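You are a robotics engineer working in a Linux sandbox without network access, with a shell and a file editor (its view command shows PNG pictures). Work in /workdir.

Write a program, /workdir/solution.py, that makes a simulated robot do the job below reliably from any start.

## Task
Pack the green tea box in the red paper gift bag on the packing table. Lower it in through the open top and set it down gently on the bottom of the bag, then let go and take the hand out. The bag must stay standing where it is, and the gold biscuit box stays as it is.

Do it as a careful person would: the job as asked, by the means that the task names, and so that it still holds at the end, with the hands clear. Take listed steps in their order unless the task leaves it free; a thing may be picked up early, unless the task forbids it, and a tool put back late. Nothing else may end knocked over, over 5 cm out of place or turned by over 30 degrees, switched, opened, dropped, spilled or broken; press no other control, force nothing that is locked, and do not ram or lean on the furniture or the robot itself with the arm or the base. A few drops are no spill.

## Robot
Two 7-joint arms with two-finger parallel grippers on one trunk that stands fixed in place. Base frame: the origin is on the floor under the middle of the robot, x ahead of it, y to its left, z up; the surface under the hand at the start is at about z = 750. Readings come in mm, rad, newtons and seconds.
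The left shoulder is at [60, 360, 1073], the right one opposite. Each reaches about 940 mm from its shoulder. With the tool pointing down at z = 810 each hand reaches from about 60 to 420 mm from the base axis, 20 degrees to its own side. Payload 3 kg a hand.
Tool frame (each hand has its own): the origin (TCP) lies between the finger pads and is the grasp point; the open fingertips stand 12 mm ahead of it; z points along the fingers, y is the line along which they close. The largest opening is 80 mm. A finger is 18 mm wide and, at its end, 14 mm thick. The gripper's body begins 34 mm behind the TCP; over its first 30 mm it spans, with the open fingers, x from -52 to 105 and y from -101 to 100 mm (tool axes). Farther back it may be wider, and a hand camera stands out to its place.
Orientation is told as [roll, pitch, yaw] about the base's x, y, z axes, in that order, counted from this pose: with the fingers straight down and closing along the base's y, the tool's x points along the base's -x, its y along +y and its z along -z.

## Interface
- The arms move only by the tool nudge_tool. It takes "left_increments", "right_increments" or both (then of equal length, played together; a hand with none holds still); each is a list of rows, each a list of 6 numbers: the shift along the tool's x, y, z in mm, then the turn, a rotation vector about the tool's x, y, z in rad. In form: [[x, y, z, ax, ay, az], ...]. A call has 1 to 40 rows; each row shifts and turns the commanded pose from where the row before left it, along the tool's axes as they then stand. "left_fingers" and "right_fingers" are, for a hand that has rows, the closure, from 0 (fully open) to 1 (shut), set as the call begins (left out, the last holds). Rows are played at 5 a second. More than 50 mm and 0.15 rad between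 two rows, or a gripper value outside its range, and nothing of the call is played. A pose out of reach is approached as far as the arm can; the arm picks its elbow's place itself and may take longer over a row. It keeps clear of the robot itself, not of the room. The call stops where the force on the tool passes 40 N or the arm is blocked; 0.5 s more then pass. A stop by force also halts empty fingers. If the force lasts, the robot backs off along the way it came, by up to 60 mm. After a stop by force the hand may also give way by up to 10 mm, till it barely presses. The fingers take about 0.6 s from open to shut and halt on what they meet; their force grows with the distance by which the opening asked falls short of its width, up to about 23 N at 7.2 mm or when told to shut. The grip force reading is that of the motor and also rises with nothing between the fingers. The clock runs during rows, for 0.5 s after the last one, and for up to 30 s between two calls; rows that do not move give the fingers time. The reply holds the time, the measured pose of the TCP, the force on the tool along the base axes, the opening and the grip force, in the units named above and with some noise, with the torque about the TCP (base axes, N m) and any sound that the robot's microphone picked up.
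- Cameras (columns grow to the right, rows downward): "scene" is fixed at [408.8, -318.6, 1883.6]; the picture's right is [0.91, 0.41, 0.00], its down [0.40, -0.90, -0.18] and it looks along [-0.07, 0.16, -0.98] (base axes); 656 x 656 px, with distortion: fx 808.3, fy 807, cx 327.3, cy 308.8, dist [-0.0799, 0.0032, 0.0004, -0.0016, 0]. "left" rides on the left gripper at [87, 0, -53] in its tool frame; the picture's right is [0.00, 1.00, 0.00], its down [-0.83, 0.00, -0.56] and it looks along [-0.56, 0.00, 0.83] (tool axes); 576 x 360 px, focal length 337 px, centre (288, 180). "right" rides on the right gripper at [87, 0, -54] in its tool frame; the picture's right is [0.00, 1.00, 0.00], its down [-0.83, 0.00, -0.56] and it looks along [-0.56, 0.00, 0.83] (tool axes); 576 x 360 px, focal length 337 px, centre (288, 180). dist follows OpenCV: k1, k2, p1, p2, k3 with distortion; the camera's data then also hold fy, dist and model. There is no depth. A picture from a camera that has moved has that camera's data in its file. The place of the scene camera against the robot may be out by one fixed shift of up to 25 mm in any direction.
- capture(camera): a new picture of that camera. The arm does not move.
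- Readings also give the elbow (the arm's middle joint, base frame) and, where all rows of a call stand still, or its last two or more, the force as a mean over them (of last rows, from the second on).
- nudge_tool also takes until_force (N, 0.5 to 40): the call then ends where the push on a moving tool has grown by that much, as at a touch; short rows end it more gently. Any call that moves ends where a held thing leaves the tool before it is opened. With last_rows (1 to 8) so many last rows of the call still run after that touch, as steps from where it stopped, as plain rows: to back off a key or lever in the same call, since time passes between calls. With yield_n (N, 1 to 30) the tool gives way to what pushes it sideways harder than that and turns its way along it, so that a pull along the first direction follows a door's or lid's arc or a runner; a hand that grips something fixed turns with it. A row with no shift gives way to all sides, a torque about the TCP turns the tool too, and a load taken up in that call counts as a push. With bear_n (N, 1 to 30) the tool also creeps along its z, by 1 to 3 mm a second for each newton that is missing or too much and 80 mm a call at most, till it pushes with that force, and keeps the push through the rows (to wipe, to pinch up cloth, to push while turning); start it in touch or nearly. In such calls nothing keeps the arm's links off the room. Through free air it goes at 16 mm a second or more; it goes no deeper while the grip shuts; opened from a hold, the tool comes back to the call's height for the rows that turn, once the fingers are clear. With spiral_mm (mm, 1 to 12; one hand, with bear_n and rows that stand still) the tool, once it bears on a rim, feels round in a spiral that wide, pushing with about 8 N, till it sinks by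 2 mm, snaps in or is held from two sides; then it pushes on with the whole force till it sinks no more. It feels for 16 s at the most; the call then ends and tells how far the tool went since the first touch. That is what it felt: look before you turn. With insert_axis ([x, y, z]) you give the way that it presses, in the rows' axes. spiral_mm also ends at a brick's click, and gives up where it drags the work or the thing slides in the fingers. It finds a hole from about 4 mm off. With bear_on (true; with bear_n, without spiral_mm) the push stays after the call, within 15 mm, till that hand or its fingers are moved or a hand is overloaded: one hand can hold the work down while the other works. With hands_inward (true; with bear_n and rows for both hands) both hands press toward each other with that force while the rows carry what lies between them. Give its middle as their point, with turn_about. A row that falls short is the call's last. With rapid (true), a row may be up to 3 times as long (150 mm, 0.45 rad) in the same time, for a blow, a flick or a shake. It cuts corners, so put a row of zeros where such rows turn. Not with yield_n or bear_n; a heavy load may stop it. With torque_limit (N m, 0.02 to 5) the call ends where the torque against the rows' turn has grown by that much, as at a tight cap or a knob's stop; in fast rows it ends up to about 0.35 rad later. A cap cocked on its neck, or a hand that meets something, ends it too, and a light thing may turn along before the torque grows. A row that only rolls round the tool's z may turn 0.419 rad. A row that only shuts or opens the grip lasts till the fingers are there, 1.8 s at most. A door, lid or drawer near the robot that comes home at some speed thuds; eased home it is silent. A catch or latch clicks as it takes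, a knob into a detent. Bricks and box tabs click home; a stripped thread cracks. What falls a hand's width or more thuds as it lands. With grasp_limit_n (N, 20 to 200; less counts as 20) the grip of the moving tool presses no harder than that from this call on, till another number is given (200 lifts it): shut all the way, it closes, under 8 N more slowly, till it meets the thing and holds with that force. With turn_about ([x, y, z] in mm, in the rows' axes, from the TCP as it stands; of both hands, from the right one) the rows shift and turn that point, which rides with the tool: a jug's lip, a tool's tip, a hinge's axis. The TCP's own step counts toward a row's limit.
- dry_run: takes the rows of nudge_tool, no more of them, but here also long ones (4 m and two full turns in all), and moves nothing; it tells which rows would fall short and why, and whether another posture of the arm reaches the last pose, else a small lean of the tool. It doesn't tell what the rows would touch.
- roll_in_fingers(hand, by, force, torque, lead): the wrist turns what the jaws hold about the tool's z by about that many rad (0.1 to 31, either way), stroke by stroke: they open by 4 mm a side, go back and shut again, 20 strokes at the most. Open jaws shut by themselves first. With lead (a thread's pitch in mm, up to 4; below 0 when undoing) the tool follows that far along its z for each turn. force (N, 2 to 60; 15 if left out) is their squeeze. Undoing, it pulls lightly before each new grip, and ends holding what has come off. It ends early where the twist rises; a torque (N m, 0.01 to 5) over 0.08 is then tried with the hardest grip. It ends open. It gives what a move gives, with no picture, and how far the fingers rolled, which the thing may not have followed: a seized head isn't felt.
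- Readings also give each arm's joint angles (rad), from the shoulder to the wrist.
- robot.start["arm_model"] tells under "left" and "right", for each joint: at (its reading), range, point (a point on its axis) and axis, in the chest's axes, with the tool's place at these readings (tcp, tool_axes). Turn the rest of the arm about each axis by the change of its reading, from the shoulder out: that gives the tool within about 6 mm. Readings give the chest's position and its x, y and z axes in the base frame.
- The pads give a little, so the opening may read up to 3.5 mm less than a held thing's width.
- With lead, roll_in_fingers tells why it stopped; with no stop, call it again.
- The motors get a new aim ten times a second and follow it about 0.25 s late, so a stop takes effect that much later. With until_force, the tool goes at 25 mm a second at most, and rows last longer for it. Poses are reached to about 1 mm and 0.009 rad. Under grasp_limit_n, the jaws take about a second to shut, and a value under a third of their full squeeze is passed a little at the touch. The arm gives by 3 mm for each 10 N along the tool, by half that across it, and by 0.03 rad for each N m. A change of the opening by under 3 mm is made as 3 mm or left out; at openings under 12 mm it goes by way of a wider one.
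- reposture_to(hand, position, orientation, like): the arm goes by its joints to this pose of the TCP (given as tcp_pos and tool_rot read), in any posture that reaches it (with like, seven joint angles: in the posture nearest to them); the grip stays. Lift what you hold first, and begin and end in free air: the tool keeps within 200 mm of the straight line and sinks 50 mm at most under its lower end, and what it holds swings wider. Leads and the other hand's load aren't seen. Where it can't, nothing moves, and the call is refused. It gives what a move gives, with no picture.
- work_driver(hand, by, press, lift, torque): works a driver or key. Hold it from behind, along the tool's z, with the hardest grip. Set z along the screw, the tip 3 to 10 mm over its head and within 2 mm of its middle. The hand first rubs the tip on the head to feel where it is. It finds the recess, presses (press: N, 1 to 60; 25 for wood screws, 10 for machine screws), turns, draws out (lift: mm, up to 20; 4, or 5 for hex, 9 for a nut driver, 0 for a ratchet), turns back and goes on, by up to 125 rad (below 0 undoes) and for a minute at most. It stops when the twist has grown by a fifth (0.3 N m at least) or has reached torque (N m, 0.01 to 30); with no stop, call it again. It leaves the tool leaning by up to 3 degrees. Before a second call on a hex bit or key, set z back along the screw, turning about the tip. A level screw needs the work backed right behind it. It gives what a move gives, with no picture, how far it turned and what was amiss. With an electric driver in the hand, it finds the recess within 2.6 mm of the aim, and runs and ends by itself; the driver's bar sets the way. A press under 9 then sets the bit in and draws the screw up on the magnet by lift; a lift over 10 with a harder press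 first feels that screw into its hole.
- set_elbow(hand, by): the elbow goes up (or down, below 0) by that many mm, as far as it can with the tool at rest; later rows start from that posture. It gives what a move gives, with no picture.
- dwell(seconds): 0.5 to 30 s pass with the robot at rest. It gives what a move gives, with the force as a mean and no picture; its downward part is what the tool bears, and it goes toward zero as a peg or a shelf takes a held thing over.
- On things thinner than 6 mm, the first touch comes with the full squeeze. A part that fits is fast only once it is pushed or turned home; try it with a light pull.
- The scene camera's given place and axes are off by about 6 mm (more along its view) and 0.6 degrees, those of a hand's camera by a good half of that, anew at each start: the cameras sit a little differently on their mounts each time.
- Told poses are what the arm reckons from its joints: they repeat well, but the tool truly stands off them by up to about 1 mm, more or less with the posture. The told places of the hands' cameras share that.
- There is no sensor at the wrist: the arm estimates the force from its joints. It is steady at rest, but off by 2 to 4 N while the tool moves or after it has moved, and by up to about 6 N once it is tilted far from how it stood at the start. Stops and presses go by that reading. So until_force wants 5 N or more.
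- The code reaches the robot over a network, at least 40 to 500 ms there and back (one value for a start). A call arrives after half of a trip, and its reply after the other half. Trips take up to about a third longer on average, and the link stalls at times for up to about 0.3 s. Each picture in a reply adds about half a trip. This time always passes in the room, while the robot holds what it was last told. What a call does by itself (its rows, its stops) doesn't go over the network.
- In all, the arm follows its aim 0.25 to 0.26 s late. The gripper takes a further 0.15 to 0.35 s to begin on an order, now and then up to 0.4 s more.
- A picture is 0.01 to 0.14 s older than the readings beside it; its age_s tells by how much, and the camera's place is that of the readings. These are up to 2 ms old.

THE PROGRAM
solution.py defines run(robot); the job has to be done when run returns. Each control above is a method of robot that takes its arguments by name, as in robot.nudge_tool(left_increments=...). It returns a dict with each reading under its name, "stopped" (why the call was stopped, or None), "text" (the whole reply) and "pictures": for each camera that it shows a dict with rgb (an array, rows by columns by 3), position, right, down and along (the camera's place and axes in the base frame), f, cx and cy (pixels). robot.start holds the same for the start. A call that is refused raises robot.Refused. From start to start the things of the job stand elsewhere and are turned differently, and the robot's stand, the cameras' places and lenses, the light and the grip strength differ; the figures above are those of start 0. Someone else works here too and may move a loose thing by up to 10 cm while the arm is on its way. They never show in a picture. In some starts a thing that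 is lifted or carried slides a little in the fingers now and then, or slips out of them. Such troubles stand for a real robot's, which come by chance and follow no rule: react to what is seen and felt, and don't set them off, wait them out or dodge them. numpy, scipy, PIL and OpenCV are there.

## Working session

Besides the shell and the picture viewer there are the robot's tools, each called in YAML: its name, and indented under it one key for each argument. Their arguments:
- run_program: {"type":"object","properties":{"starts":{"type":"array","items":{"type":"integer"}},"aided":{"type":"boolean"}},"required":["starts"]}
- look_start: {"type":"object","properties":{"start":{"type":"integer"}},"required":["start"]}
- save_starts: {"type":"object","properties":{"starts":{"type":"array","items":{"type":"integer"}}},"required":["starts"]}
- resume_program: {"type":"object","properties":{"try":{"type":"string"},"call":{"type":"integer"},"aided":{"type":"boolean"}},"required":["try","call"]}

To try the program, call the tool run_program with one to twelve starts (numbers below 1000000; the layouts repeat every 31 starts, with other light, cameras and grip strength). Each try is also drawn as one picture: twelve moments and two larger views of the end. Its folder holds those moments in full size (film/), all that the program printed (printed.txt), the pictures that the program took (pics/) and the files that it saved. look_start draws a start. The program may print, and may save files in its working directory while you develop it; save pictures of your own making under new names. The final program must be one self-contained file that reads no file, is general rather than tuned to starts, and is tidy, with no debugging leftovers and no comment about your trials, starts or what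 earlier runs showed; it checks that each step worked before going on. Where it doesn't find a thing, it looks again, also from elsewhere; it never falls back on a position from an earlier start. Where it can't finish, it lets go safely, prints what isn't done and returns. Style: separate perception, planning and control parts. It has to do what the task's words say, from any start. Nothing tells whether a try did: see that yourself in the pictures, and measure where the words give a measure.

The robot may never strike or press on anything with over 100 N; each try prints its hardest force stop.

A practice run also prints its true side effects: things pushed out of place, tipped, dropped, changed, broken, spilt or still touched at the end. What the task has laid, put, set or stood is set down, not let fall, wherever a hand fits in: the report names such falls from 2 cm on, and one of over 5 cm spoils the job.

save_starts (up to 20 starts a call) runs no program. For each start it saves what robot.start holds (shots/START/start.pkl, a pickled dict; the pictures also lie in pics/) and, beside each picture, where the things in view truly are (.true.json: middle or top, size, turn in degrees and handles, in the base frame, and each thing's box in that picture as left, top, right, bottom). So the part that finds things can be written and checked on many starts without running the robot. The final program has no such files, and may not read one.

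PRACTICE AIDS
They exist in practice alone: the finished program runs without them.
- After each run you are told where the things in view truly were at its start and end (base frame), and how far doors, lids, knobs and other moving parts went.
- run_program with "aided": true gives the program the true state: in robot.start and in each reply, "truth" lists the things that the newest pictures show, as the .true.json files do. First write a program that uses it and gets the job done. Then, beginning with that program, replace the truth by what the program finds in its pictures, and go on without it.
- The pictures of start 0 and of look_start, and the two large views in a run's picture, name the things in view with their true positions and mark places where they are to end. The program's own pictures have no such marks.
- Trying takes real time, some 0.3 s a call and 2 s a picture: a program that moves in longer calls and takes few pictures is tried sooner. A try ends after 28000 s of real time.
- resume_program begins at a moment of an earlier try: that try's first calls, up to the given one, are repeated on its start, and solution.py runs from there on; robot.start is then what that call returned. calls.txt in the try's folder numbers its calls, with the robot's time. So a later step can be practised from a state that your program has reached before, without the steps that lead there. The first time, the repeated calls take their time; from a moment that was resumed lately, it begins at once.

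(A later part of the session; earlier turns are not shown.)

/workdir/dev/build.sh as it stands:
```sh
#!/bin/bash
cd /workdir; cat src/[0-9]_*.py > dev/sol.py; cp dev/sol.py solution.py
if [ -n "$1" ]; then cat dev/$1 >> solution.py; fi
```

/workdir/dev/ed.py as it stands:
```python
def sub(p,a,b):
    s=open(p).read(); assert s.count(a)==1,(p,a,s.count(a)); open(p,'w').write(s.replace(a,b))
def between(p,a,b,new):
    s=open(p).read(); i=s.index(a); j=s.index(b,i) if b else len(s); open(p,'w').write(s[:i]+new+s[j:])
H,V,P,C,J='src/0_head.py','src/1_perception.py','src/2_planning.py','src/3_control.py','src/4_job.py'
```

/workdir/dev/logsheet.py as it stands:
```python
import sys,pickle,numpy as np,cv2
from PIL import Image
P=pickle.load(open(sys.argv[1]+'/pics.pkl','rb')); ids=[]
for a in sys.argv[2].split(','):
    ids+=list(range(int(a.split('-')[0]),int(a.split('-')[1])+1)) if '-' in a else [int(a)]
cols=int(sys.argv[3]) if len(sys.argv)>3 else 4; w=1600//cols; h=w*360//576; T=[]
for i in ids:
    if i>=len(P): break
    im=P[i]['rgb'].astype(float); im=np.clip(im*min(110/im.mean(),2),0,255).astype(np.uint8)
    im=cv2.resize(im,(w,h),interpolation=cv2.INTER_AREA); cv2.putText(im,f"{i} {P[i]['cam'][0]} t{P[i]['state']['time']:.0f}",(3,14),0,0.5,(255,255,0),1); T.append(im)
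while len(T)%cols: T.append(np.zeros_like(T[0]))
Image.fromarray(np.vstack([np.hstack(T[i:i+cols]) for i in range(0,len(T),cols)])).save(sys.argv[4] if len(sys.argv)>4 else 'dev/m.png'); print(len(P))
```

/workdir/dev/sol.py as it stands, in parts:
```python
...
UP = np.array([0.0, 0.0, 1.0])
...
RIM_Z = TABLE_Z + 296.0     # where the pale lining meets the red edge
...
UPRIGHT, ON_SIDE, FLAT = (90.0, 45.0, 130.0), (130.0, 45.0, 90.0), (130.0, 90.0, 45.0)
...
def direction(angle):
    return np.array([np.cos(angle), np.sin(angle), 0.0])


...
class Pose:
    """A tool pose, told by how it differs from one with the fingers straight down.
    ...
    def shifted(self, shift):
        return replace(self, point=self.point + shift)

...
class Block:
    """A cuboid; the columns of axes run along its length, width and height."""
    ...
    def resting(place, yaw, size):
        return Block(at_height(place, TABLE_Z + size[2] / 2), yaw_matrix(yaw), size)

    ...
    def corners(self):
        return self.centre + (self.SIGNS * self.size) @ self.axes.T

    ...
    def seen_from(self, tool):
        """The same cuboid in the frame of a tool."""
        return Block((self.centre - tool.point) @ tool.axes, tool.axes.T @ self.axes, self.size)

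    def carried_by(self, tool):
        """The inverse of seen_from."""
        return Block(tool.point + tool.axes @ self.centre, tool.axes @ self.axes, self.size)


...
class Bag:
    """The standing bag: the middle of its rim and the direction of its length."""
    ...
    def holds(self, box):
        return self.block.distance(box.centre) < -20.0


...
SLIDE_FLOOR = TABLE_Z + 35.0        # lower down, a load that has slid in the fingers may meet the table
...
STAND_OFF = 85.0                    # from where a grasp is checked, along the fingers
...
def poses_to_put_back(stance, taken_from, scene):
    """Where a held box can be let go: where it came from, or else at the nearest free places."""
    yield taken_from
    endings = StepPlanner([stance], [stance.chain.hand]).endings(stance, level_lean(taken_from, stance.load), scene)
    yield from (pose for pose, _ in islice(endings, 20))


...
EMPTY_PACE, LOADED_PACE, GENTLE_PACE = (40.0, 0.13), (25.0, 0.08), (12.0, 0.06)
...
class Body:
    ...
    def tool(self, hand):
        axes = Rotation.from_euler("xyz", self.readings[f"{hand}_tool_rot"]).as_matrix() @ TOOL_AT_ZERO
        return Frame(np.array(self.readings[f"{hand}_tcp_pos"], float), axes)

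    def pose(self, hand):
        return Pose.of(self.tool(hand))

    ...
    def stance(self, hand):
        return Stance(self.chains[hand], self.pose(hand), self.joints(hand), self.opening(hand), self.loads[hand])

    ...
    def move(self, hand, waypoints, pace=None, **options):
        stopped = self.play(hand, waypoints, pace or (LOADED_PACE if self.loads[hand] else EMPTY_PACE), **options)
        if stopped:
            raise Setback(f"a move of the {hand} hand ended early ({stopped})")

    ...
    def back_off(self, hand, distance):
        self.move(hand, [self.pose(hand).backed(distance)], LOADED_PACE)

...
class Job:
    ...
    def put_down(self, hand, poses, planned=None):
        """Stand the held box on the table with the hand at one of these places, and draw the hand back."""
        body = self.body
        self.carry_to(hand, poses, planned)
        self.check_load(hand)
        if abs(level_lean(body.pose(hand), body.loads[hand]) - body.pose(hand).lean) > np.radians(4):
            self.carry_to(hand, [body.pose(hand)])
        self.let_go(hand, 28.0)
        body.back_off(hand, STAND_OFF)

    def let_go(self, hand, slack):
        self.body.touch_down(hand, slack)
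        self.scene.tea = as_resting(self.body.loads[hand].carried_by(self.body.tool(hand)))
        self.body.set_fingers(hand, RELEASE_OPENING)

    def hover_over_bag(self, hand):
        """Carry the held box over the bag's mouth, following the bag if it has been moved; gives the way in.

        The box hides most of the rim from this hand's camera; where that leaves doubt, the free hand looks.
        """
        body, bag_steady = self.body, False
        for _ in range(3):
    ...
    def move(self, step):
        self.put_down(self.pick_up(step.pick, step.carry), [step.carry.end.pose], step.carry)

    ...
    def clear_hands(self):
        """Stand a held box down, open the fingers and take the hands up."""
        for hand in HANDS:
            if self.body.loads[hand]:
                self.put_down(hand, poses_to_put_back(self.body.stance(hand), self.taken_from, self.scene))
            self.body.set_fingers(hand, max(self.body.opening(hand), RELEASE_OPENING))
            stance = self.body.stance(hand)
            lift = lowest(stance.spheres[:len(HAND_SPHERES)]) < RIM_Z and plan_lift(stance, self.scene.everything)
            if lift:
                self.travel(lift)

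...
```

```bash
cd /workdir && grep -n "pic[0-9]\|^[A-Z]" runs/064_start136/log.txt | cut -c1-80 | awk -F: '{printf "%s:%s | ", $1, $2} END {print ""}' | sed 's/  */ /g' | fold -w 220 | head -50; python3 dev/logsheet.py runs/064_start136 0-3,160-176 4
```

```text
13: pic0 right | 19: pic1 right | 24:Move h130 l ln0 o0 w54 gap1 to [400. -30.] | 29: pic2 left | 32: pic3 left | 36:Setback | 40: pic4 right | 46: pic5 right | 50:Move h130 l ln0 o0 w54 gap1 to [400. -30.] | 55: pic6 le
ft | 58: pic7 left | 62:Setback | 66: pic8 right | 72: pic9 right | 76:Move h130 r ln0 o35 w54 gap-2 to [402.8 4.9] | 79: pic10 right | 82: pic11 right | 86:Setback | 90: pic12 right | 94: pic13 right | 98:Move h130 l ln
0 o18 w54 gap1 to [398.6 -47.9] | 102: pic14 left | 105: pic15 left | 109: pic16 left | 116: pic17 right | 122: pic18 right | 127: pic19 right | 130:Pack h130 r ln22 o28 w70 gap30 | 133: pic20 right | 136: pic21 right | 
140:Setback | 144: pic22 right | 148: pic23 right | 153: pic24 right | 156:Pack h130 r ln22 o28 w70 gap35 | 159: pic25 right | 162: pic26 right | 166:Setback | 170: pic27 right | 174: pic28 right | 179: pic29 right | 182
:Pack h130 r ln22 o28 w70 gap39 | 185: pic30 right | 188: pic31 right | 192:Setback | 196: pic32 right | 200: pic33 right | 205: pic34 right | 208:Pack h130 r ln22 o28 w70 gap47 | 213: pic35 right | 216: pic36 right | 22
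0:Setback | 224: pic37 right | 228: pic38 right | 233: pic39 right | 236:Pack h130 r ln22 o28 w70 gap56 | 239: pic40 right | 242: pic41 right | 247:Setback | 250: pic42 right | 254: pic43 right | 257: pic44 right | 262: 
pic45 right | 265:Drag r gap27 ln15 [560.2 139.1 772.5] y24.9 to [400. 60. 772.5] y24.9 | 271: pic46 right | 279: pic47 right | 283: pic48 right | 286: pic49 right | 289: pic50 right | 294: pic51 right | 297:Drag r gap46
 ln15 [480.4 94.9 772.5] y22.9 to [400. 90. 772.5] y22.9 | 299: pic52 right | 307: pic53 right | 311: pic54 right | 315:Tip r gap45 ln0 [406.3 87.2 772.5] y22.6 to [375.5 161.1 795. ] y22.6 | 318: pic55 right | 321:Setba
ck | 324: pic56 right | 328: pic57 right | 332:Drag r gap31 ln15 [407.6 88.3 772.5] y23.2 to [400. 0. 772.5] y53.2 | 335: pic58 right | 343: pic59 right | 347: pic60 right | 352: pic61 right | 355:Drag r gap40 ln15 [395.
6 11.8 772.5] y49.8 to [370. 150. 772.5] y79.8 | 357: pic62 right | 366: pic63 right | 370: pic64 right | 374:Tip r gap21 ln0 [374.5 143.6 772.5] y70.3 to [449.8 116.7 795. ] y70.3 | 377: pic65 right | 384: pic66 right |
 388: pic67 right | 393: pic68 right | 396:Move h90 l ln35 o-45 w70 gap18 to [422.4 98.3] | 399: pic69 left | 403:Setback | 406: pic70 right | 412: pic71 right | 417: pic72 right | 420:Move h90 l ln-35 o45 w70 gap13 to [
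450.6 100.2] | 424: pic73 left | 427: pic74 left | 431: pic75 left | 438: pic76 right | 444: pic77 right | 449: pic78 right | 452:Pack h130 r ln22 o28 w70 gap59 | 455: pic79 right | 458: pic80 right | 463:Setback | 467: 
pic81 right | 471: pic82 right | 474: pic83 right | 479: pic84 right | 482:Pack h130 r ln22 o28 w70 gap78 | 485: pic85 right | 488: pic86 right | 495:Setback | 498: pic87 right | 502: pic88 right | 505: pic89 right | 508
: pic90 right | 513: pic91 right | 516:Drag r gap20 ln-45 [ 371.4 -197.8 772.5] y-74.7 to [370. 150. 772.5] y75. | 520: pic92 right | 528: pic93 right | 532: pic94 right | 537: pic95 right | 540:Drag l gap23 ln15 [ 374.9
 -112.4 772.5] y-80.8 to [400. 60. 772.5] y-80. | 545: pic96 left | 554: pic97 right | 560: pic98 right | 565: pic99 right | 568:Tip l gap38 ln0 [401.6 56.2 772.5] y-79.4 to [480.2 71. 795. ] y-79.4 | 573: pic100 left | 
580: pic101 right | 586: pic102 right | 591: pic103 right | 594:Move h90 r ln-35 o45 w70 gap40 to [478.8 106.7] | 599: pic104 right | 602: pic105 right | 606: pic106 right | 613: pic107 right | 617: pic108 right | 622: p
ic109 right | 625:Pack h130 r ln22 o28 w70 gap80 | 628: pic110 right | 631: pic111 right | 638:Setback | 641: pic112 right | 645: pic113 right | 648: pic114 right | 653: pic115 right | 656:Drag r gap42 ln15 [310.9 -31.3 
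772.5] y29.6 to [370. 0. 772.5] y29.6 | 659: pic116 right | 667: pic117 right | 671: pic118 right | 676: pic119 right | 679:Tip r gap26 ln0 [344. -13.8 772.5] y30.0 to [304. 55.5 795. ] y30.0 | 683: pic120 right | 690: p
ic121 right | 694: pic122 right | 698:Move h90 r ln-45 o45 w70 gap73 to [392.2 83.9] | 701: pic123 right | 704: pic124 right | 709: pic125 right | 716: pic126 right | 720: pic127 right | 723: pic128 right | 728: pic129 r
ight | 731:Pack h130 r ln22 o28 w70 gap95 | 734: pic130 right | 737: pic131 right | 741:Setback | 745: pic132 right | 749: pic133 right | 753:Pack h130 r ln22 o28 w70 gap56 | 756: pic134 right | 759: pic135 right | 763:S
etback | 767: pic136 right | 771: pic137 right | 775:Pack h130 r ln22 o28 w70 gap105 | 778: pic138 right | 781: pic139 right | 788: pic140 right | 790:Setback | 792:Setback | 795: pic141 right | 799: pic142 right | 802: 
pic143 right | 806:Move h90 r ln-35 o45 w70 gap13 to [332.2 -23.9] | 809: pic144 right | 812: pic145 right | 817: pic146 right | 824: pic147 right | 828: pic148 right | 833: pic149 right | 836:Pack h130 r ln22 o28 w70 ga
p67 | 839: pic150 right | 842: pic151 right | 846:Setback | 850: pic152 right | 854: pic153 right | 858:Pack h130 r ln22 o28 w70 gap31 | 861: pic154 right | 864: pic155 right | 868:Setback | 872: pic156 right | 876: pic1
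57 right | 880:Pack h130 r ln22 o28 w70 gap30 | 883: pic158 right | 886: pic159 right | 893: pic160 right | 903: pic161 right | 906:The tea box is packed in the bag. | 907: pic162 scene | 910: pic163 right | 913: pic164 
right | 917: pic165 right | 920: pic166 right | 923: pic167 right | 926: pic168 right | 929: pic169 right | 932: pic170 right | 935: pic171 left | 939: pic172 right | 944: pic173 left | 947: pic174 right | 950: pic175 le
ft | 952:Not done | 954: pic176 right | 
177
```

View /workdir/runs/064_start136/film.png

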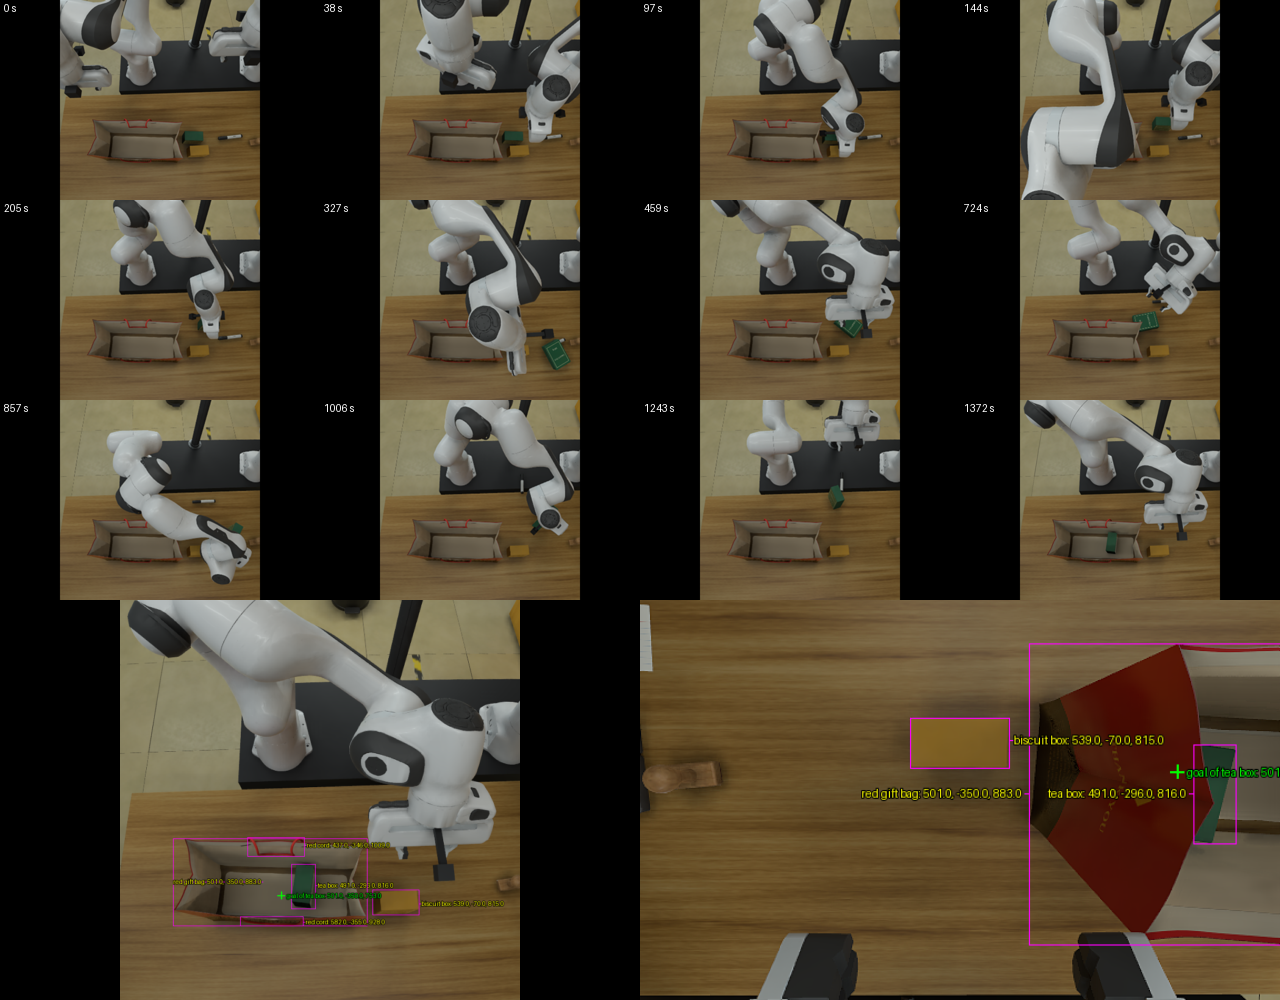

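```bash
cd /workdir && python3 dev/logsheet.py runs/064_start136 38,39,43-46,48-52,54,55,57,58,60,61,62,64,65,67,68,69,71 4
```

```text
177
```

View /workdir/dev/m.png

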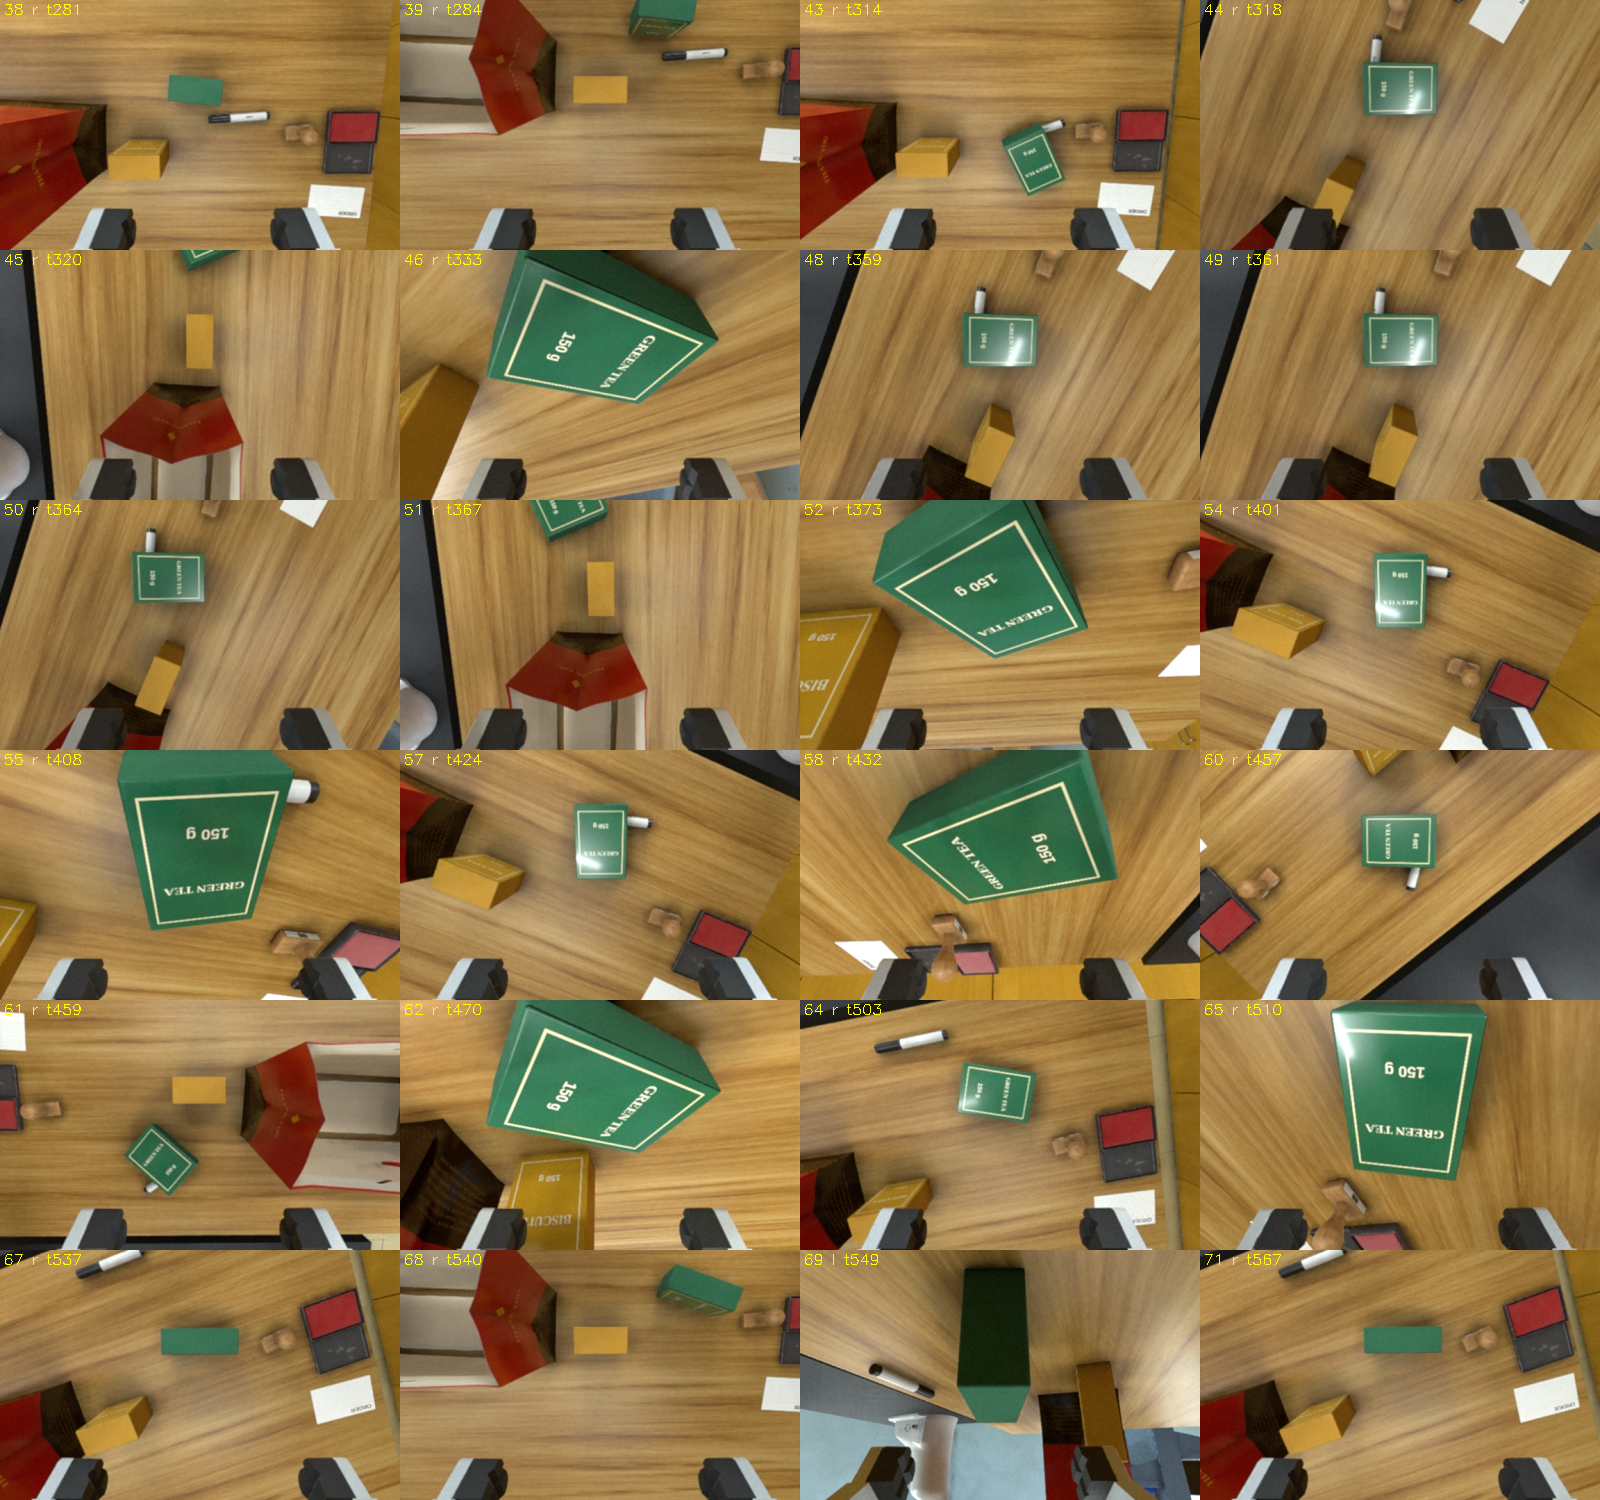

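```bash
cd /workdir && python3 - <<'E'
import sys; sys.path.insert(0,'dev')
from ed import *
sub(J,'''        self.let_go(hand, 28.0)
        body.back_off(hand, STAND_OFF)

''','''        self.let_go(hand, 28.0)
        body.back_off(hand, STAND_OFF)

    def put_back(self, hand):
        """Stand the held box where it came from, or just where it is if it may have met the table there."""
        body, box = self.body, self.body.loads[hand].carried_by(self.body.tool(hand))
        if box.corners[:, 2].min() > SLIDE_FLOOR + 10.0 or self.scene.bag.holds(box):
            self.put_down(hand, poses_to_put_back(body.stance(hand), self.taken_from, self.scene))
        else:
            body.move(hand, [body.pose(hand).shifted(15 * UP)], GENTLE_PACE)
            self.let_go(hand, np.inf)
            body.back_off(hand, STAND_OFF)

''')
sub(J,'''                self.put_down(hand, poses_to_put_back(self.body.stance(hand), self.taken_from, self.scene))
            self.body.set_fingers''','''                self.put_back(hand)
            self.body.set_fingers''')
E
grep -n "" runs/064_start180/calls.txt | sed -n '85,112p' | cut -c1-160; ls dev
```

```text
85:85 256.8 s capture
86:86 259.0 s nudge_tool
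87:87 264.1 s nudge_tool
88:88 266.2 s nudge_tool
89:89 268.1 s nudge_tool
90:90 276.4 s nudge_tool
91:91 276.6 s capture
92:92 285.9 s nudge_tool
93:93 287.4 s nudge_tool
94:94 287.5 s capture
95:95 290.2 s nudge_tool
96:96 293.4 s nudge_tool
97:97 293.6 s capture
98:98 297.9 s nudge_tool
99:99 298.1 s capture
100:100 300.2 s nudge_tool
101:101 310.0 s nudge_tool
102:102 312.8 s nudge_tool
103:103 320.9 s nudge_tool
104:104 323.2 s nudge_tool
105:105 325.2 s nudge_tool
106:106 327.4 s nudge_tool
107:107 329.0 s nudge_tool
108:108 330.7 s nudge_tool
b.sh
build.sh
cases.py
col.py
cord.py
e_wrap.py
ed.py
fake.py
fing.py
fing2.py
fing3.py
lay.py
lay_0.pkl
lay_1.pkl
lay_10.pkl
lay_11.pkl
lay_12.pkl
lay_13.pkl
lay_14.pkl
lay_15.pkl
lay_16.pkl
lay_17.pkl
lay_18.pkl
lay_19.pkl
lay_2.pkl
lay_20.pkl
lay_21.pkl
lay_22.pkl
lay_23.pkl
lay_24.pkl
lay_25.pkl
lay_26.pkl
lay_27.pkl
lay_28.pkl
lay_29.pkl
lay_3.pkl
lay_30.pkl
lay_31.pkl
lay_32.pkl
lay_33.pkl
lay_34.pkl
lay_35.pkl
lay_36.pkl
lay_37.pkl
lay_38.pkl
lay_39.pkl
lay_4.pkl
lay_5.pkl
lay_6.pkl
lay_7.pkl
lay_8.pkl
lay_9.pkl
lg.sh
lib0.py
logsheet.py
m.png
m2.png
m_left.png
m_right.png
m_scene.png
many.sh
mont.py
ov.py
ov2.py
ov3.py
ovh.py
par.sh
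pics.py
r2.sh
risk.py
riskmap.py
sheet.py
slips.py
sol.py
sol_a.py
sol_b.py
sol_base.py
sol_c.py
sol_v10.py
sol_v8_tested.py
solution_final_v11.py
solution_final_v12.py
src_v1
src_v10
src_v11
src_v12
src_v13_dropped
src_v14
src_v14a
src_v15
src_v2
src_v3
src_v4
src_v5
src_v6
src_v7
src_v8
src_v9
story.py
t_back.py
t_bagtrack.py
t_box.py
t_cl.py
t_clut.py
t_dbg.py
t_elbow.py
t_fall.py
t_fit.py
t_flat.py
t_gap.py
t_gl.py
t_gloss.py
t_green.py
t_held.py
t_hov.py
t_l1.py
t_margin.py
t_mc.py
t_pen.py
t_pillar.py
t_pk.py
t_plan.py
t_prof.py
t_re.py
t_rim.py
t_rough.py
t_start.py
t_stuck.py
t_top.py
t_way.py
t_why.py
tail.py
tail_drag.py
tail_drop.py
tail_flat.py
tail_gold0.py
tail_gold1.py
tail_log14a.py
tail_pen.py
tail_plan.py
tail_shelf.py
tail_slip.py
tail_stuck.py
tail_x.py
tr.py
tri.py
```

```bash
cd /workdir && grep -n "fit_rim\|gold\|sight_pen" runs/064_start180/log.txt | tail -8; grep -n "sight_pen" runs/064_start180/log.txt | head; cat dev/tail_stuck.py | head -30
```

```text
101:    sight_box: gold [471.6 283.6 815. ] y10.0 m0.50 False
113:    fit_rim: [ 501.    49.9 1046. ] y86.9 m0.98 len985 ends275
118:    sight_box: gold [535.8 397.3 815. ] y40.0 m0.49 False
119:    sight_box: gold [535.2 397.  815. ] y40.0 m0.49 False
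138:    fit_rim: [ 500.8   50.  1046. ] y86.9 m0.98 len985 ends275
143:    sight_box: gold [540.8 387.5 815. ] y40.0 m0.37 False
144:    sight_box: gold [540.4 387.1 815. ] y40.0 m0.37 False
160:    fit_rim: [ 501.1   50.1 1046. ] y86.9 m0.98 len985 ends275
27:    sight_pen: [467.2 532.5 759.5] y-86


def run(robot):
    b = Body(robot)
    def show(what):
        r = b.readings
        print(what, np.round(r["left_tcp_pos"]), np.round(r["left_elbow"]), np.round(b.joints("left"), 2), r["stopped"], [l[:150] for l in r["text"].split("\n") if "short" in l or "elbow " in l])
    show("start")
    for k in range(3):
        print(b.play("left", [b.pose("left").shifted(40 * direction(azimuth(b.chains["left"].shoulder - b.pose("left").point)))], CAREFUL_PACE, until_force=10.0)); show("aside")
        print(b.play("left", [b.pose("left").shifted(100 * UP)], LOADED_PACE)); show("lift")
```

```bash
cd /workdir && cat dev/tail.py > dev/tail_low.py && cat >> dev/tail_low.py <<'E'
def run(robot):
    job = Job(robot)
    hd = np.radians(-108); pose = Pose(np.array([386.2, 697.1, 818.4]), hd, np.radians(-35))
    box = Block.resting(pose.point + 45 * direction(hd), hd, ON_SIDE)
    job.body.loads["left"] = box.seen_from(pose); job.taken_from = pose
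    job.scene.bag = Bag(np.array([501.1, 50.1, RIM_Z]), np.radians(86.9)); job.scene.tea = box
    job.scene.clutter = None
    try: job.run()
    finally: _pickle.dump(_PICS, open("pics.pkl", "wb"))
E
bash dev/build.sh tail_low.py
```

```text
(no output)
```

resume_program:
  try: "064_start180"
  call: 102

```text
start 180: the program ran to its end; ended at 495 s after 74 calls; force stops 1, the hardest at 40 N; side effects: gift tipped; gift was pushed out of place; marker black was pushed out of place; picture: runs/065_start180/film.png
truly, at the start (base frame, mm): tea box middle [356.0, 330.0, 815.0], turned -90.0 degrees; red gift bag middle [501.0, 50.0, 883.0]; red cord middle [437.0, 54.0, 1009.0]
truly, at the end (base frame, mm): tea box middle [486.0, -2.0, 816.0], turned 1.0 degrees; red gift bag middle [501.0, 50.0, 883.0]; rubber stamp middle [500.0, 665.0, 789.0], turned -85.0 degrees; marker pen middle [475.0, 659.0, 759.0], turned -87.0 degrees; ink pad middle [525.0, 782.0, 758.0], turned -90.0 degrees; red cord middle [437.0, 55.0, 1010.0]
Setback: a move of the left hand ended early (the arm fell short).
Pack h130 l ln22 o28 w70 gap86
Setback: the load slipped out of the fingers.
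Pack h130 l ln22 o28 w70 gap87
Setback: the load slipped out of the fingers.
Pack h130 l ln22 o28 w70 gap76
Setback: the load slipped out of the fingers.
Pack h130 l ln22 o28 w70 gap77
The tea box is packed in the bag.
```

```bash
cd /workdir && head -40 runs/065_start180/log.txt | cut -c1-230; tail -30 runs/065_start180/log.txt | cut -c1-200; python3 dev/logsheet.py runs/065_start180 0-11 4
```

```text
  pic0 scene
  pic1 left
  pic2 right
    sight_box: None
    sight_box: tea [249.6 828.3 815. ] y0.0 m0.50 False
    sight_box: None
    sight_box: gold [482.2 293.7 815. ] y84.4 m0.29 True
    sight_box: gold [482.6 298.9 815. ] y83.6 m0.31 True
    sight_box: None
    sight_box: None
    sight_box: gold [157.7 484.2 815. ] y40.0 m0.44 False
    sight_box: gold [ 484.  -144.1  815. ] y-18.0 m0.51 True
  t316 l 2r [330.  650.1 894.5] hd117 ln55 w43.0 F[-0.9, 3.0, 2.3] q[-1.47, 0.24, 0.35, 2.37, 0.66, 1.3, -2.65]  
Setback: a move of the left hand ended early (the arm fell short).
  t318 l 2r [330.  650.  910.4] hd117 ln55 w43.0 F[-1.2, 2.9, 0.1] q[-1.48, 0.2, 0.35, 2.37, 0.66, 1.33, -2.64]  
  t321 l 38r [330.1 650.  891. ] hd117 ln55 w43.0 F[-2.8, 1.9, 2.9] q[-1.47, 0.25, 0.34, 2.37, 0.66, 1.29, -2.66] stopped in row 15 (left hand): the force on the tool changed by as much as was asked; the commanded pose now l 
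  t323 l 25r [329.9 650.1 891. ] hd117 ln55 w43.0 F[-3.2, 1.7, 2.4] q[-1.46, 0.25, 0.34, 2.37, 0.66, 1.29, -2.66] stopped in row 3 (left hand): the force on the tool changed by as much as was asked; the commanded pose now li 
  t324 l 4r [329.9 650.  891. ] hd117 ln55 w55.9 F[-2.7, 1.6, 2.5] q[-1.46, 0.25, 0.34, 2.37, 0.66, 1.29, -2.66]  
  t326 l 4r [298.8 711.7 939.7] hd117 ln55 w55.9 F[-0.6, 1.3, 0.9] q[-1.52, 0.25, 0.27, 2.2, 0.57, 1.48, -2.62]  
  t328 l 6r [ 298.4  712.5 1146.3] hd117 ln55 w55.9 F[-2.2, 2.8, 1.1] q[-1.51, -0.03, 0.21, 1.99, 0.63, 1.91, -2.42]  
  t334 l 26r [ 443.1   52.6 1272.2] hd-3 ln-26 w55.9 F[-0.6, 1.9, 1.2] q[-0.74, -1.06, 0.91, 2.07, 0.79, 1.36, -3.14]  
  pic3 left
    fit_rim: [ 499.1   51.5 1046. ] y86.5 m0.99 len990 ends280
    sight_box: None
  t340 l 20r [ 365.   580.  1193.3] hd117 ln-26 w55.9 F[0.7, 0.2, 1.0] q[-1.72, -1.14, 0.87, 2.36, 0.42, 1.41, -2.24]  
  pic4 left
    sight_box: tea [327.9 650.6 815. ] y-60.7 m0.97 True
    sight_box: gold [575.5 918.3 815. ] y-40.0 m0.50 False
    sight_box: gold [575.3 918.  815. ] y-40.0 m0.50 False
    sight_pen: [477.3 656.4 759.5] y-87
Pack h130 l ln22 o28 w70 gap86
  t342 l 4r [ 364.9  579.9 1193.4] hd117 ln-26 w70.0 F[0.6, 0.3, 1.0] q[-1.72, -1.14, 0.87, 2.36, 0.42, 1.4, -2.24]  
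  t346 l 17r [327.1 653.6 950.9] hd119 ln22 w70.0 F[-2.0, 1.2, 0.9] q[-1.92, -0.27, 0.96, 2.56, 0.66, 1.05, -2.49]  
  pic5 left
    refit: [327.9 649.3 815. ] y-60.3 m1.00
  t351 l 19r [341.1 625.7 869.9] hd120 ln22 w70.0 F[-1.2, 1.4, 1.5] q[-1.9, 0.01, 1.04, 2.66, 0.57, 0.69, -2.38]  
  pic6 left
    sight_held_box: d[-0.7 -0.2 -1.9] swing-0.0
  t354 l 5r [341.1 625.6 869.8] hd120 ln22 w43.4 F[-2.1, 2.1, 0.9] q[-1.9, 0.01, 1.04, 2.66, 0.56, 0.69, -2.38]  
  t355 l 6r [340.8 626.1 911.5] hd119 ln22 w29.5 F[-1.6, 1.5, -0.2] q[-1.9, -0.2, 1.04, 2.63, 0.7, 0.9, -2.46] stopped in row 5 (left hand): the held thing left the tool; the commanded pose is now the measured one 
  t434 l 17r [338.9 619.1 950.2] hd119 ln22 w70.3 F[-1.6, 2.4, 1.4] q[-2.01, -0.48, 1.12, 2.6, 0.86, 1.17, -2.56]  
  pic17 left
    refit: [342.5 614.1 815. ] y-60.8 m1.00
  t438 l 19r [356.7 590.2 870.5] hd119 ln22 w70.3 F[-0.4, 2.4, 1.8] q[-2.2, -0.24, 1.48, 2.68, 0.91, 0.82, -2.54]  
  pic18 left
    sight_held_box: d[ 0.  -0.5 -2.2] swing-0.1
  t441 l 5r [357.1 590.1 870.8] hd119 ln22 w43.4 F[-0.5, 2.1, 1.3] q[-2.2, -0.25, 1.48, 2.68, 0.92, 0.82, -2.55]  
  t443 l 6r [355.1 591.3 931.1] hd119 ln22 w43.4 F[-0.4, 2.2, -1.4] q[-1.93, -0.47, 1.15, 2.65, 0.92, 1.1, -2.54]  
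  t446 l 12r [ 354.5  591.9 1212.3] hd119 ln22 w43.4 F[-0.7, 2.0, -1.4] q[-1.83, -0.71, 0.67, 2.17, 0.69, 1.83, -2.32]  
    entry side 1 tw5 ease0 rim-2.4 q[-1.36, -1.07, 1.82, 1.95, 1.16, 1.57, -3.14]
  t453 l 32r [ 467.5   -3.9 1207.6] hd2 ln22 w43.4 F[0.6, 2.3, -2.3] q[-1.44, -0.75, 1.49, 1.42, 0.85, 2.11, -2.9]  
  pic19 left
    sight_held_box: d[ 0.1 -3.   0.3] swing0.0
    fit_rim: [ 499.2   51.  1046. ] y86.3 m0.95 len106 ends50
  t462 l 40r [ 446.4   -1.7 1027.8] hd1 ln22 w43.4 F[-0.5, 2.6, -0.4] q[-1.25, -0.91, 1.55, 1.87, 0.96, 1.78, -3.05]  
  t469 l 31r [454.1  -2.4 888.7] hd1 ln22 w43.4 F[-0.4, 2.3, -2.0] q[-1.35, -1.05, 1.78, 1.95, 1.14, 1.59, -3.14]  
  t472 l 18r [454.1  -2.4 871. ] hd1 ln22 w43.4 F[-0.7, 1.1, 2.1] q[-1.36, -1.07, 1.81, 1.95, 1.16, 1.57, -3.15] stopped in row 15 (left hand): the force on the tool changed by as much as was asked; t
  t474 l 4r [454.   -2.4 871. ] hd1 ln22 w56.2 F[-1.1, 1.3, 2.2] q[-1.36, -1.07, 1.81, 1.95, 1.16, 1.57, -3.15]  
  t483 l 40r [ 468.6   -3.3 1150.4] hd2 ln22 w56.2 F[-0.5, 0.8, 0.7] q[-1.38, -0.79, 1.5, 1.57, 0.86, 2.0, -2.95]  
  t485 l 8r [ 468.4   -3.5 1211.2] hd2 ln22 w56.2 F[0.8, 2.2, -0.3] q[-1.45, -0.73, 1.51, 1.4, 0.84, 2.12, -2.88]  
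  t488 l 14r [ 445.4   54.5 1269.1] hd-4 ln-26 w56.2 F[-1.9, 2.4, -0.4] q[-0.82, -1.14, 0.91, 2.06, 0.88, 1.43, -3.21]  
  pic20 left
    fit_rim: [ 499.8   51.4 1046. ] y86.6 m0.98 len985 ends275
    sight_box: tea [483.2  -0.5 815. ] y1.1 m0.98 True
The tea box is packed in the bag.
  pic21 scene
    sight_pen: None
  t494 l 20r [ 475.6  602.2 1133.8] hd90 ln-26 w56.2 F[-0.8, 1.3, -0.4] q[-1.85, -1.09, 1.13, 2.31, 0.72, 1.14, -2.63]  
  pic22 left
    sight_pen: [475.6 656.8 759.5] y-87
23
```

View /workdir/dev/m.png

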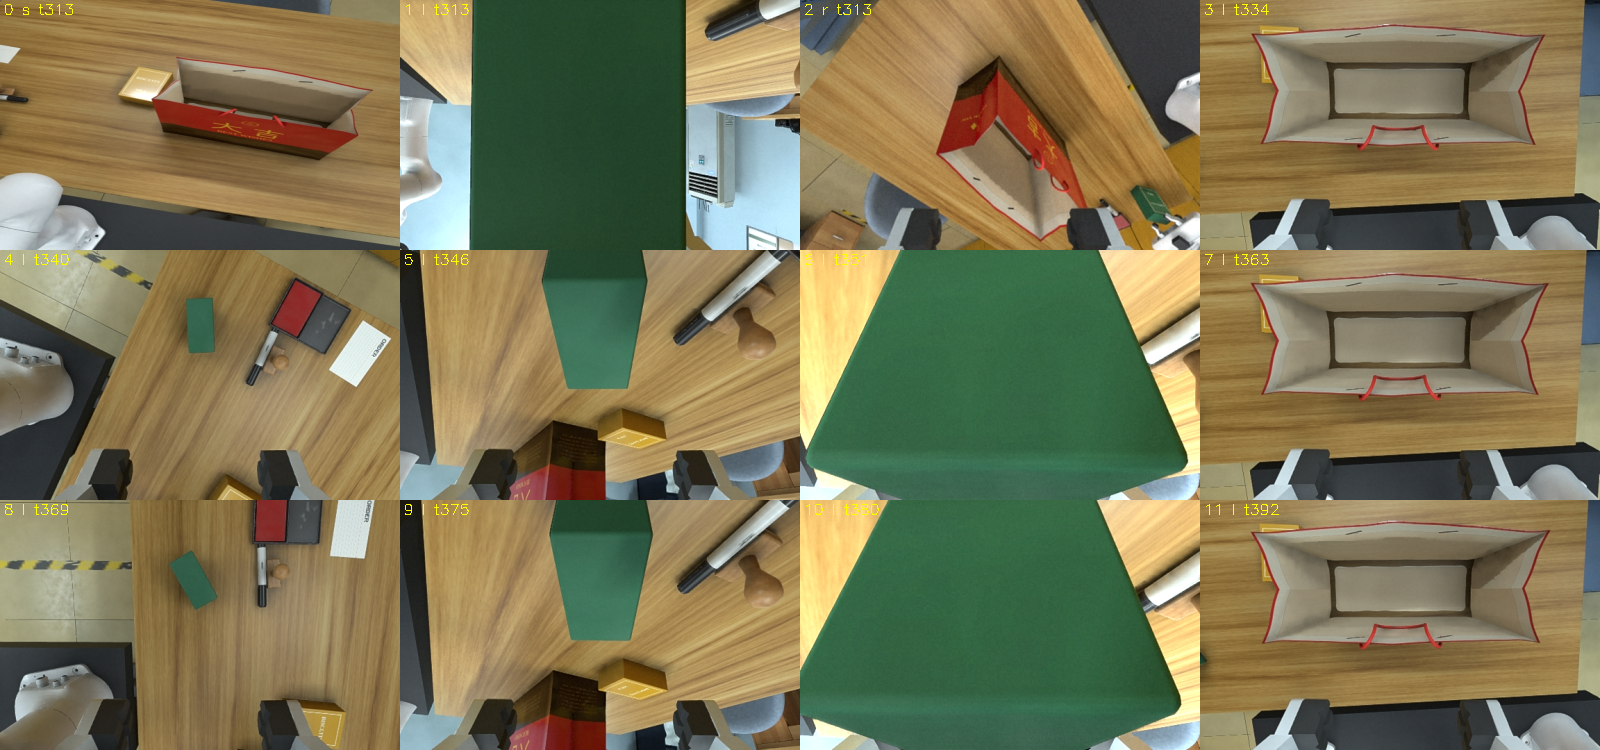

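```bash
cd /workdir && head -62 runs/064_start180/log.txt | cut -c1-200; python3 dev/logsheet.py runs/064_start180 0-15 4; grep -v '^ ' runs/064_start135/log.txt | cut -c1-160
```

```text
    fit_mount: [ 1.7 -1.8  0.3]
    fit_mount: [-2.5 -4.3  0.6]
    sight_box: tea [360.3 324.1 815. ] y-89.4 m0.95 True
    sight_box: None
    sight_box: None
    sight_box: gold [509.5 326.8 815. ] y-89.9 m0.87 True
    sight_box: gold [509.9 326.4 815. ] y89.8 m0.81 True
    sight_box: gold [504.6 332.  815. ] y-89.8 m0.71 True
    sight_box: gold [504.6 332.  815. ] y-89.7 m0.84 True
    sight_box: gold [481.9 357.1 815. ] y-12.3 m0.26 True
    sight_box: gold [482.2 356.3 815. ] y-7.4 m0.31 True
    plan_giving_way: [ 285.2 -132.6 1326. ]
  t5 r 9r [ 284.7 -131.8 1325.1] hd-180 ln0 w80.0 F[0.9, -0.5, -0.5] q[0.68, -0.66, 0.07, 2.02, 0.04, 1.78, 0.74]  
  t9 l 14r [ 554.3   44.2 1269.3] hd178 ln-26 w80.0 F[-0.1, 0.8, 1.7] q[0.32, 0.62, 0.36, 0.64, 0.06, 2.28, 0.65]  
  pic0 left
    fit_rim: [ 501.3   49.9 1046. ] y87.0 m0.98 len985 ends275
    sight_box: tea [359.6 330.8 815. ] y85.3 m0.94 False
  t13 l 14r [ 414.8  324.2 1193.8] hd-179 ln-26 w80.0 F[-2.1, 0.5, -0.2] q[-0.06, -0.34, 0.11, 2.07, 0.06, 1.86, 0.05]  
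  pic1 left
    sight_box: tea [357.2 330.1 815. ] y-89.8 m0.98 True
    sight_box: gold [499.8 330.9 815. ] y-87.7 m0.60 False
    sight_box: gold [501.3 329.9 815. ] y87.8 m0.68 False
  t16 l 8r [ 565.2  326.8 1192.8] hd-180 ln-26 w80.0 F[-1.2, -0.1, 0.1] q[-0.06, 0.14, 0.12, 1.53, 0.01, 1.92, 0.07]  
  pic2 left
    sight_box: gold [506.9 330.3 815. ] y-88.9 m0.81 True
    sight_box: gold [507.  330.4 815. ] y-88.8 m0.89 True
    sight_pen: [467.2 532.5 759.5] y-86
Pack h130 r ln22 o28 w70 gap28
  t19 r 4r [ 284.9 -132.2 1325.4] hd-180 ln0 w70.0 F[-2.1, 0.7, -0.7] q[0.68, -0.66, 0.07, 2.02, 0.04, 1.78, 0.74]  
    plan_giving_way: [ 318.1  549.3 1326. ]
  t23 l 15r [ 318.   549.1 1327.1] hd-140 ln-0 w80.0 F[-0.5, 1.5, 1.5] q[-0.38, -0.66, -0.14, 2.01, -0.09, 1.79, 0.18]  
  t28 r 23r [357.  327.2 950.6] hd-90 ln22 w70.0 F[-0.8, 1.7, 0.2] q[0.92, 0.61, 0.26, 1.66, 0.05, 0.55, -0.5]  
  pic3 right
    refit: [356.  332.6 815. ] y89.8 m1.00
  t33 r 19r [356.8 360.1 870.2] hd-90 ln22 w70.0 F[-0.4, 0.1, -0.3] q[0.98, 0.83, 0.23, 1.49, 0.0, 0.49, -0.46]  
  pic4 right
    sight_held_box: d[-0.1 -0.1 -0.5] swing0.0
  t35 r 5r [356.6 360.  870.4] hd-90 ln22 w43.5 F[-0.6, -0.6, -0.5] q[0.98, 0.83, 0.23, 1.5, 0.0, 0.49, -0.46]  
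  t37 r 6r [357.1 358.1 930.7] hd-90 ln22 w43.5 F[-0.2, 0.9, -2.3] q[0.96, 0.72, 0.25, 1.52, 0.01, 0.57, -0.46]  
  t38 r 12r [ 356.9  358.  1021.3] hd-90 ln22 w23.4 F[-0.3, 0.2, -0.2] q[0.95, 0.61, 0.26, 1.46, 0.01, 0.74, -0.44] stopped in row 4 (right hand): the held thing left the tool; the commanded pose is n
Setback: the load slipped out of the fingers.
  t40 r 4r [ 357.   358.1 1021.1] hd-90 ln22 w55.9 F[-0.6, 0.4, 0.3] q[0.95, 0.61, 0.26, 1.46, 0.01, 0.74, -0.44]  
  t42 r 3r [ 356.5  358.3 1103. ] hd-90 ln22 w55.9 F[-0.3, -0.2, -0.5] q[0.95, 0.55, 0.28, 1.34, 0.01, 0.92, -0.42]  
    plan_giving_way: [ 343.6 -211.8 1326. ]
  t47 r 21r [ 342.7 -212.5 1325.4] hd-130 ln0 w55.9 F[-0.3, 0.6, -1.2] q[0.59, -0.66, -0.06, 2.02, -0.04, 1.78, -0.34]  
  t55 l 38r [ 446.1   52.4 1269.5] hd-3 ln-26 w80.0 F[1.1, 2.6, 0.4] q[0.74, -0.41, 0.02, 2.11, -0.31, 1.11, -2.34]  
  pic5 left
    fit_rim: [ 501.1   50.  1046. ] y86.9 m0.98 len890 ends220
    sight_box: tea [424.4 359.9 795. ] y-6.1 m0.63 True
  t59 l 14r [ 300.6  358.  1194.1] hd-0 ln-26 w80.0 F[0.2, -0.2, 0.7] q[0.55, -1.46, -0.26, 2.81, -0.46, 1.38, -2.69]  
  pic6 left
    sight_box: tea [423.4 367.8 772.5] y-6.3 m0.98 True
  t63 l 14r [ 418.   312.6 1132.8] hd84 ln-25 w80.0 F[-2.0, 2.8, -0.8] q[0.11, -0.59, 0.2, 2.49, -0.34, 1.32, -1.31]  
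  pic7 left
    sight_box: tea [424.3 366.6 772.5] y-6.3 m0.99 True
    sight_box: gold [517.1 229.9 815. ] y45.4 m0.61 False
    sight_box: gold [516.6 230.2 815. ] y45.1 m0.61 False
  t66 l 8r [ 508.4  275.6 1193.7] hd91 ln-26 w80.0 F[-0.8, 1.5, -1.2] q[0.06, -0.26, 0.27, 2.04, -0.35, 1.51, -1.18]  
  pic8 left
    sight_box: gold [525.8 245.6 815. ] y13.3 m0.35 True
    sight_box: gold [526.4 245.7 815. ] y13.0 m0.49 True
Drag l gap14 ln30 [424.3 366.6 772.5] y-6.3 to [340.  600.  772.5] y23.7
29
Move h130 r ln-35 o18 w70 gap15 to [406.1 -73.1]
Pack h130 r ln22 o28 w70 gap38
Setback: the load slipped out of the fingers.
Drag l gap28 ln15 [533.2 -55.4 772.5] y-6.4 to [370.  -60.  772.5] y23.6
Tip r gap32 ln0 [376.5 -57.3 772.5] y14.6 to [356.3  20.1 795. ] y14.6
Move h90 r ln-45 o45 w70 gap14 to [359.7 -11.9]
Setback: the load slipped out of the fingers.
Move h90 r ln-35 o45 w70 gap25 to [362.9  -1.8]
Setback: the load slipped out of the fingers.
Move h90 l ln-45 o45 w70 gap35 to [358.1 -45.8]
Setback: the load slipped out of the fingers.
Move h90 r ln-35 o45 w70 gap21 to [362.7 -63.8]
Pack h130 r ln22 o28 w70 gap74
Setback: the load slipped out of the fingers.
Pack h130 r ln22 o28 w70 gap80
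Setback: the load slipped out of the fingers.
Move h90 r ln35 o-45 w70 gap20 to [287.3  33.6]
Pack h130 r ln22 o28 w70 gap65
Setback: the load slipped out of the fingers.
Drag l gap12 ln-15 [362.  -83.3 772.5] y-85.8 to [ 310.  -240.   772.5] y-25.8
Drag l gap13 ln-15 [ 313.2 -232.1  772.5] y-37.3 to [340.  -90.  772.5] y-7.3
Tip l gap28 ln0 [ 337.9 -103.2  772.5] y-22.1 to [368. -29. 795.] y-22.1
Move h90 r ln-45 o45 w70 gap29 to [359.5 -12.2]
Pack h130 r ln22 o28 w70 gap98
The tea box is packed in the bag.
Not done: the gold box does not stand as it stood.
```

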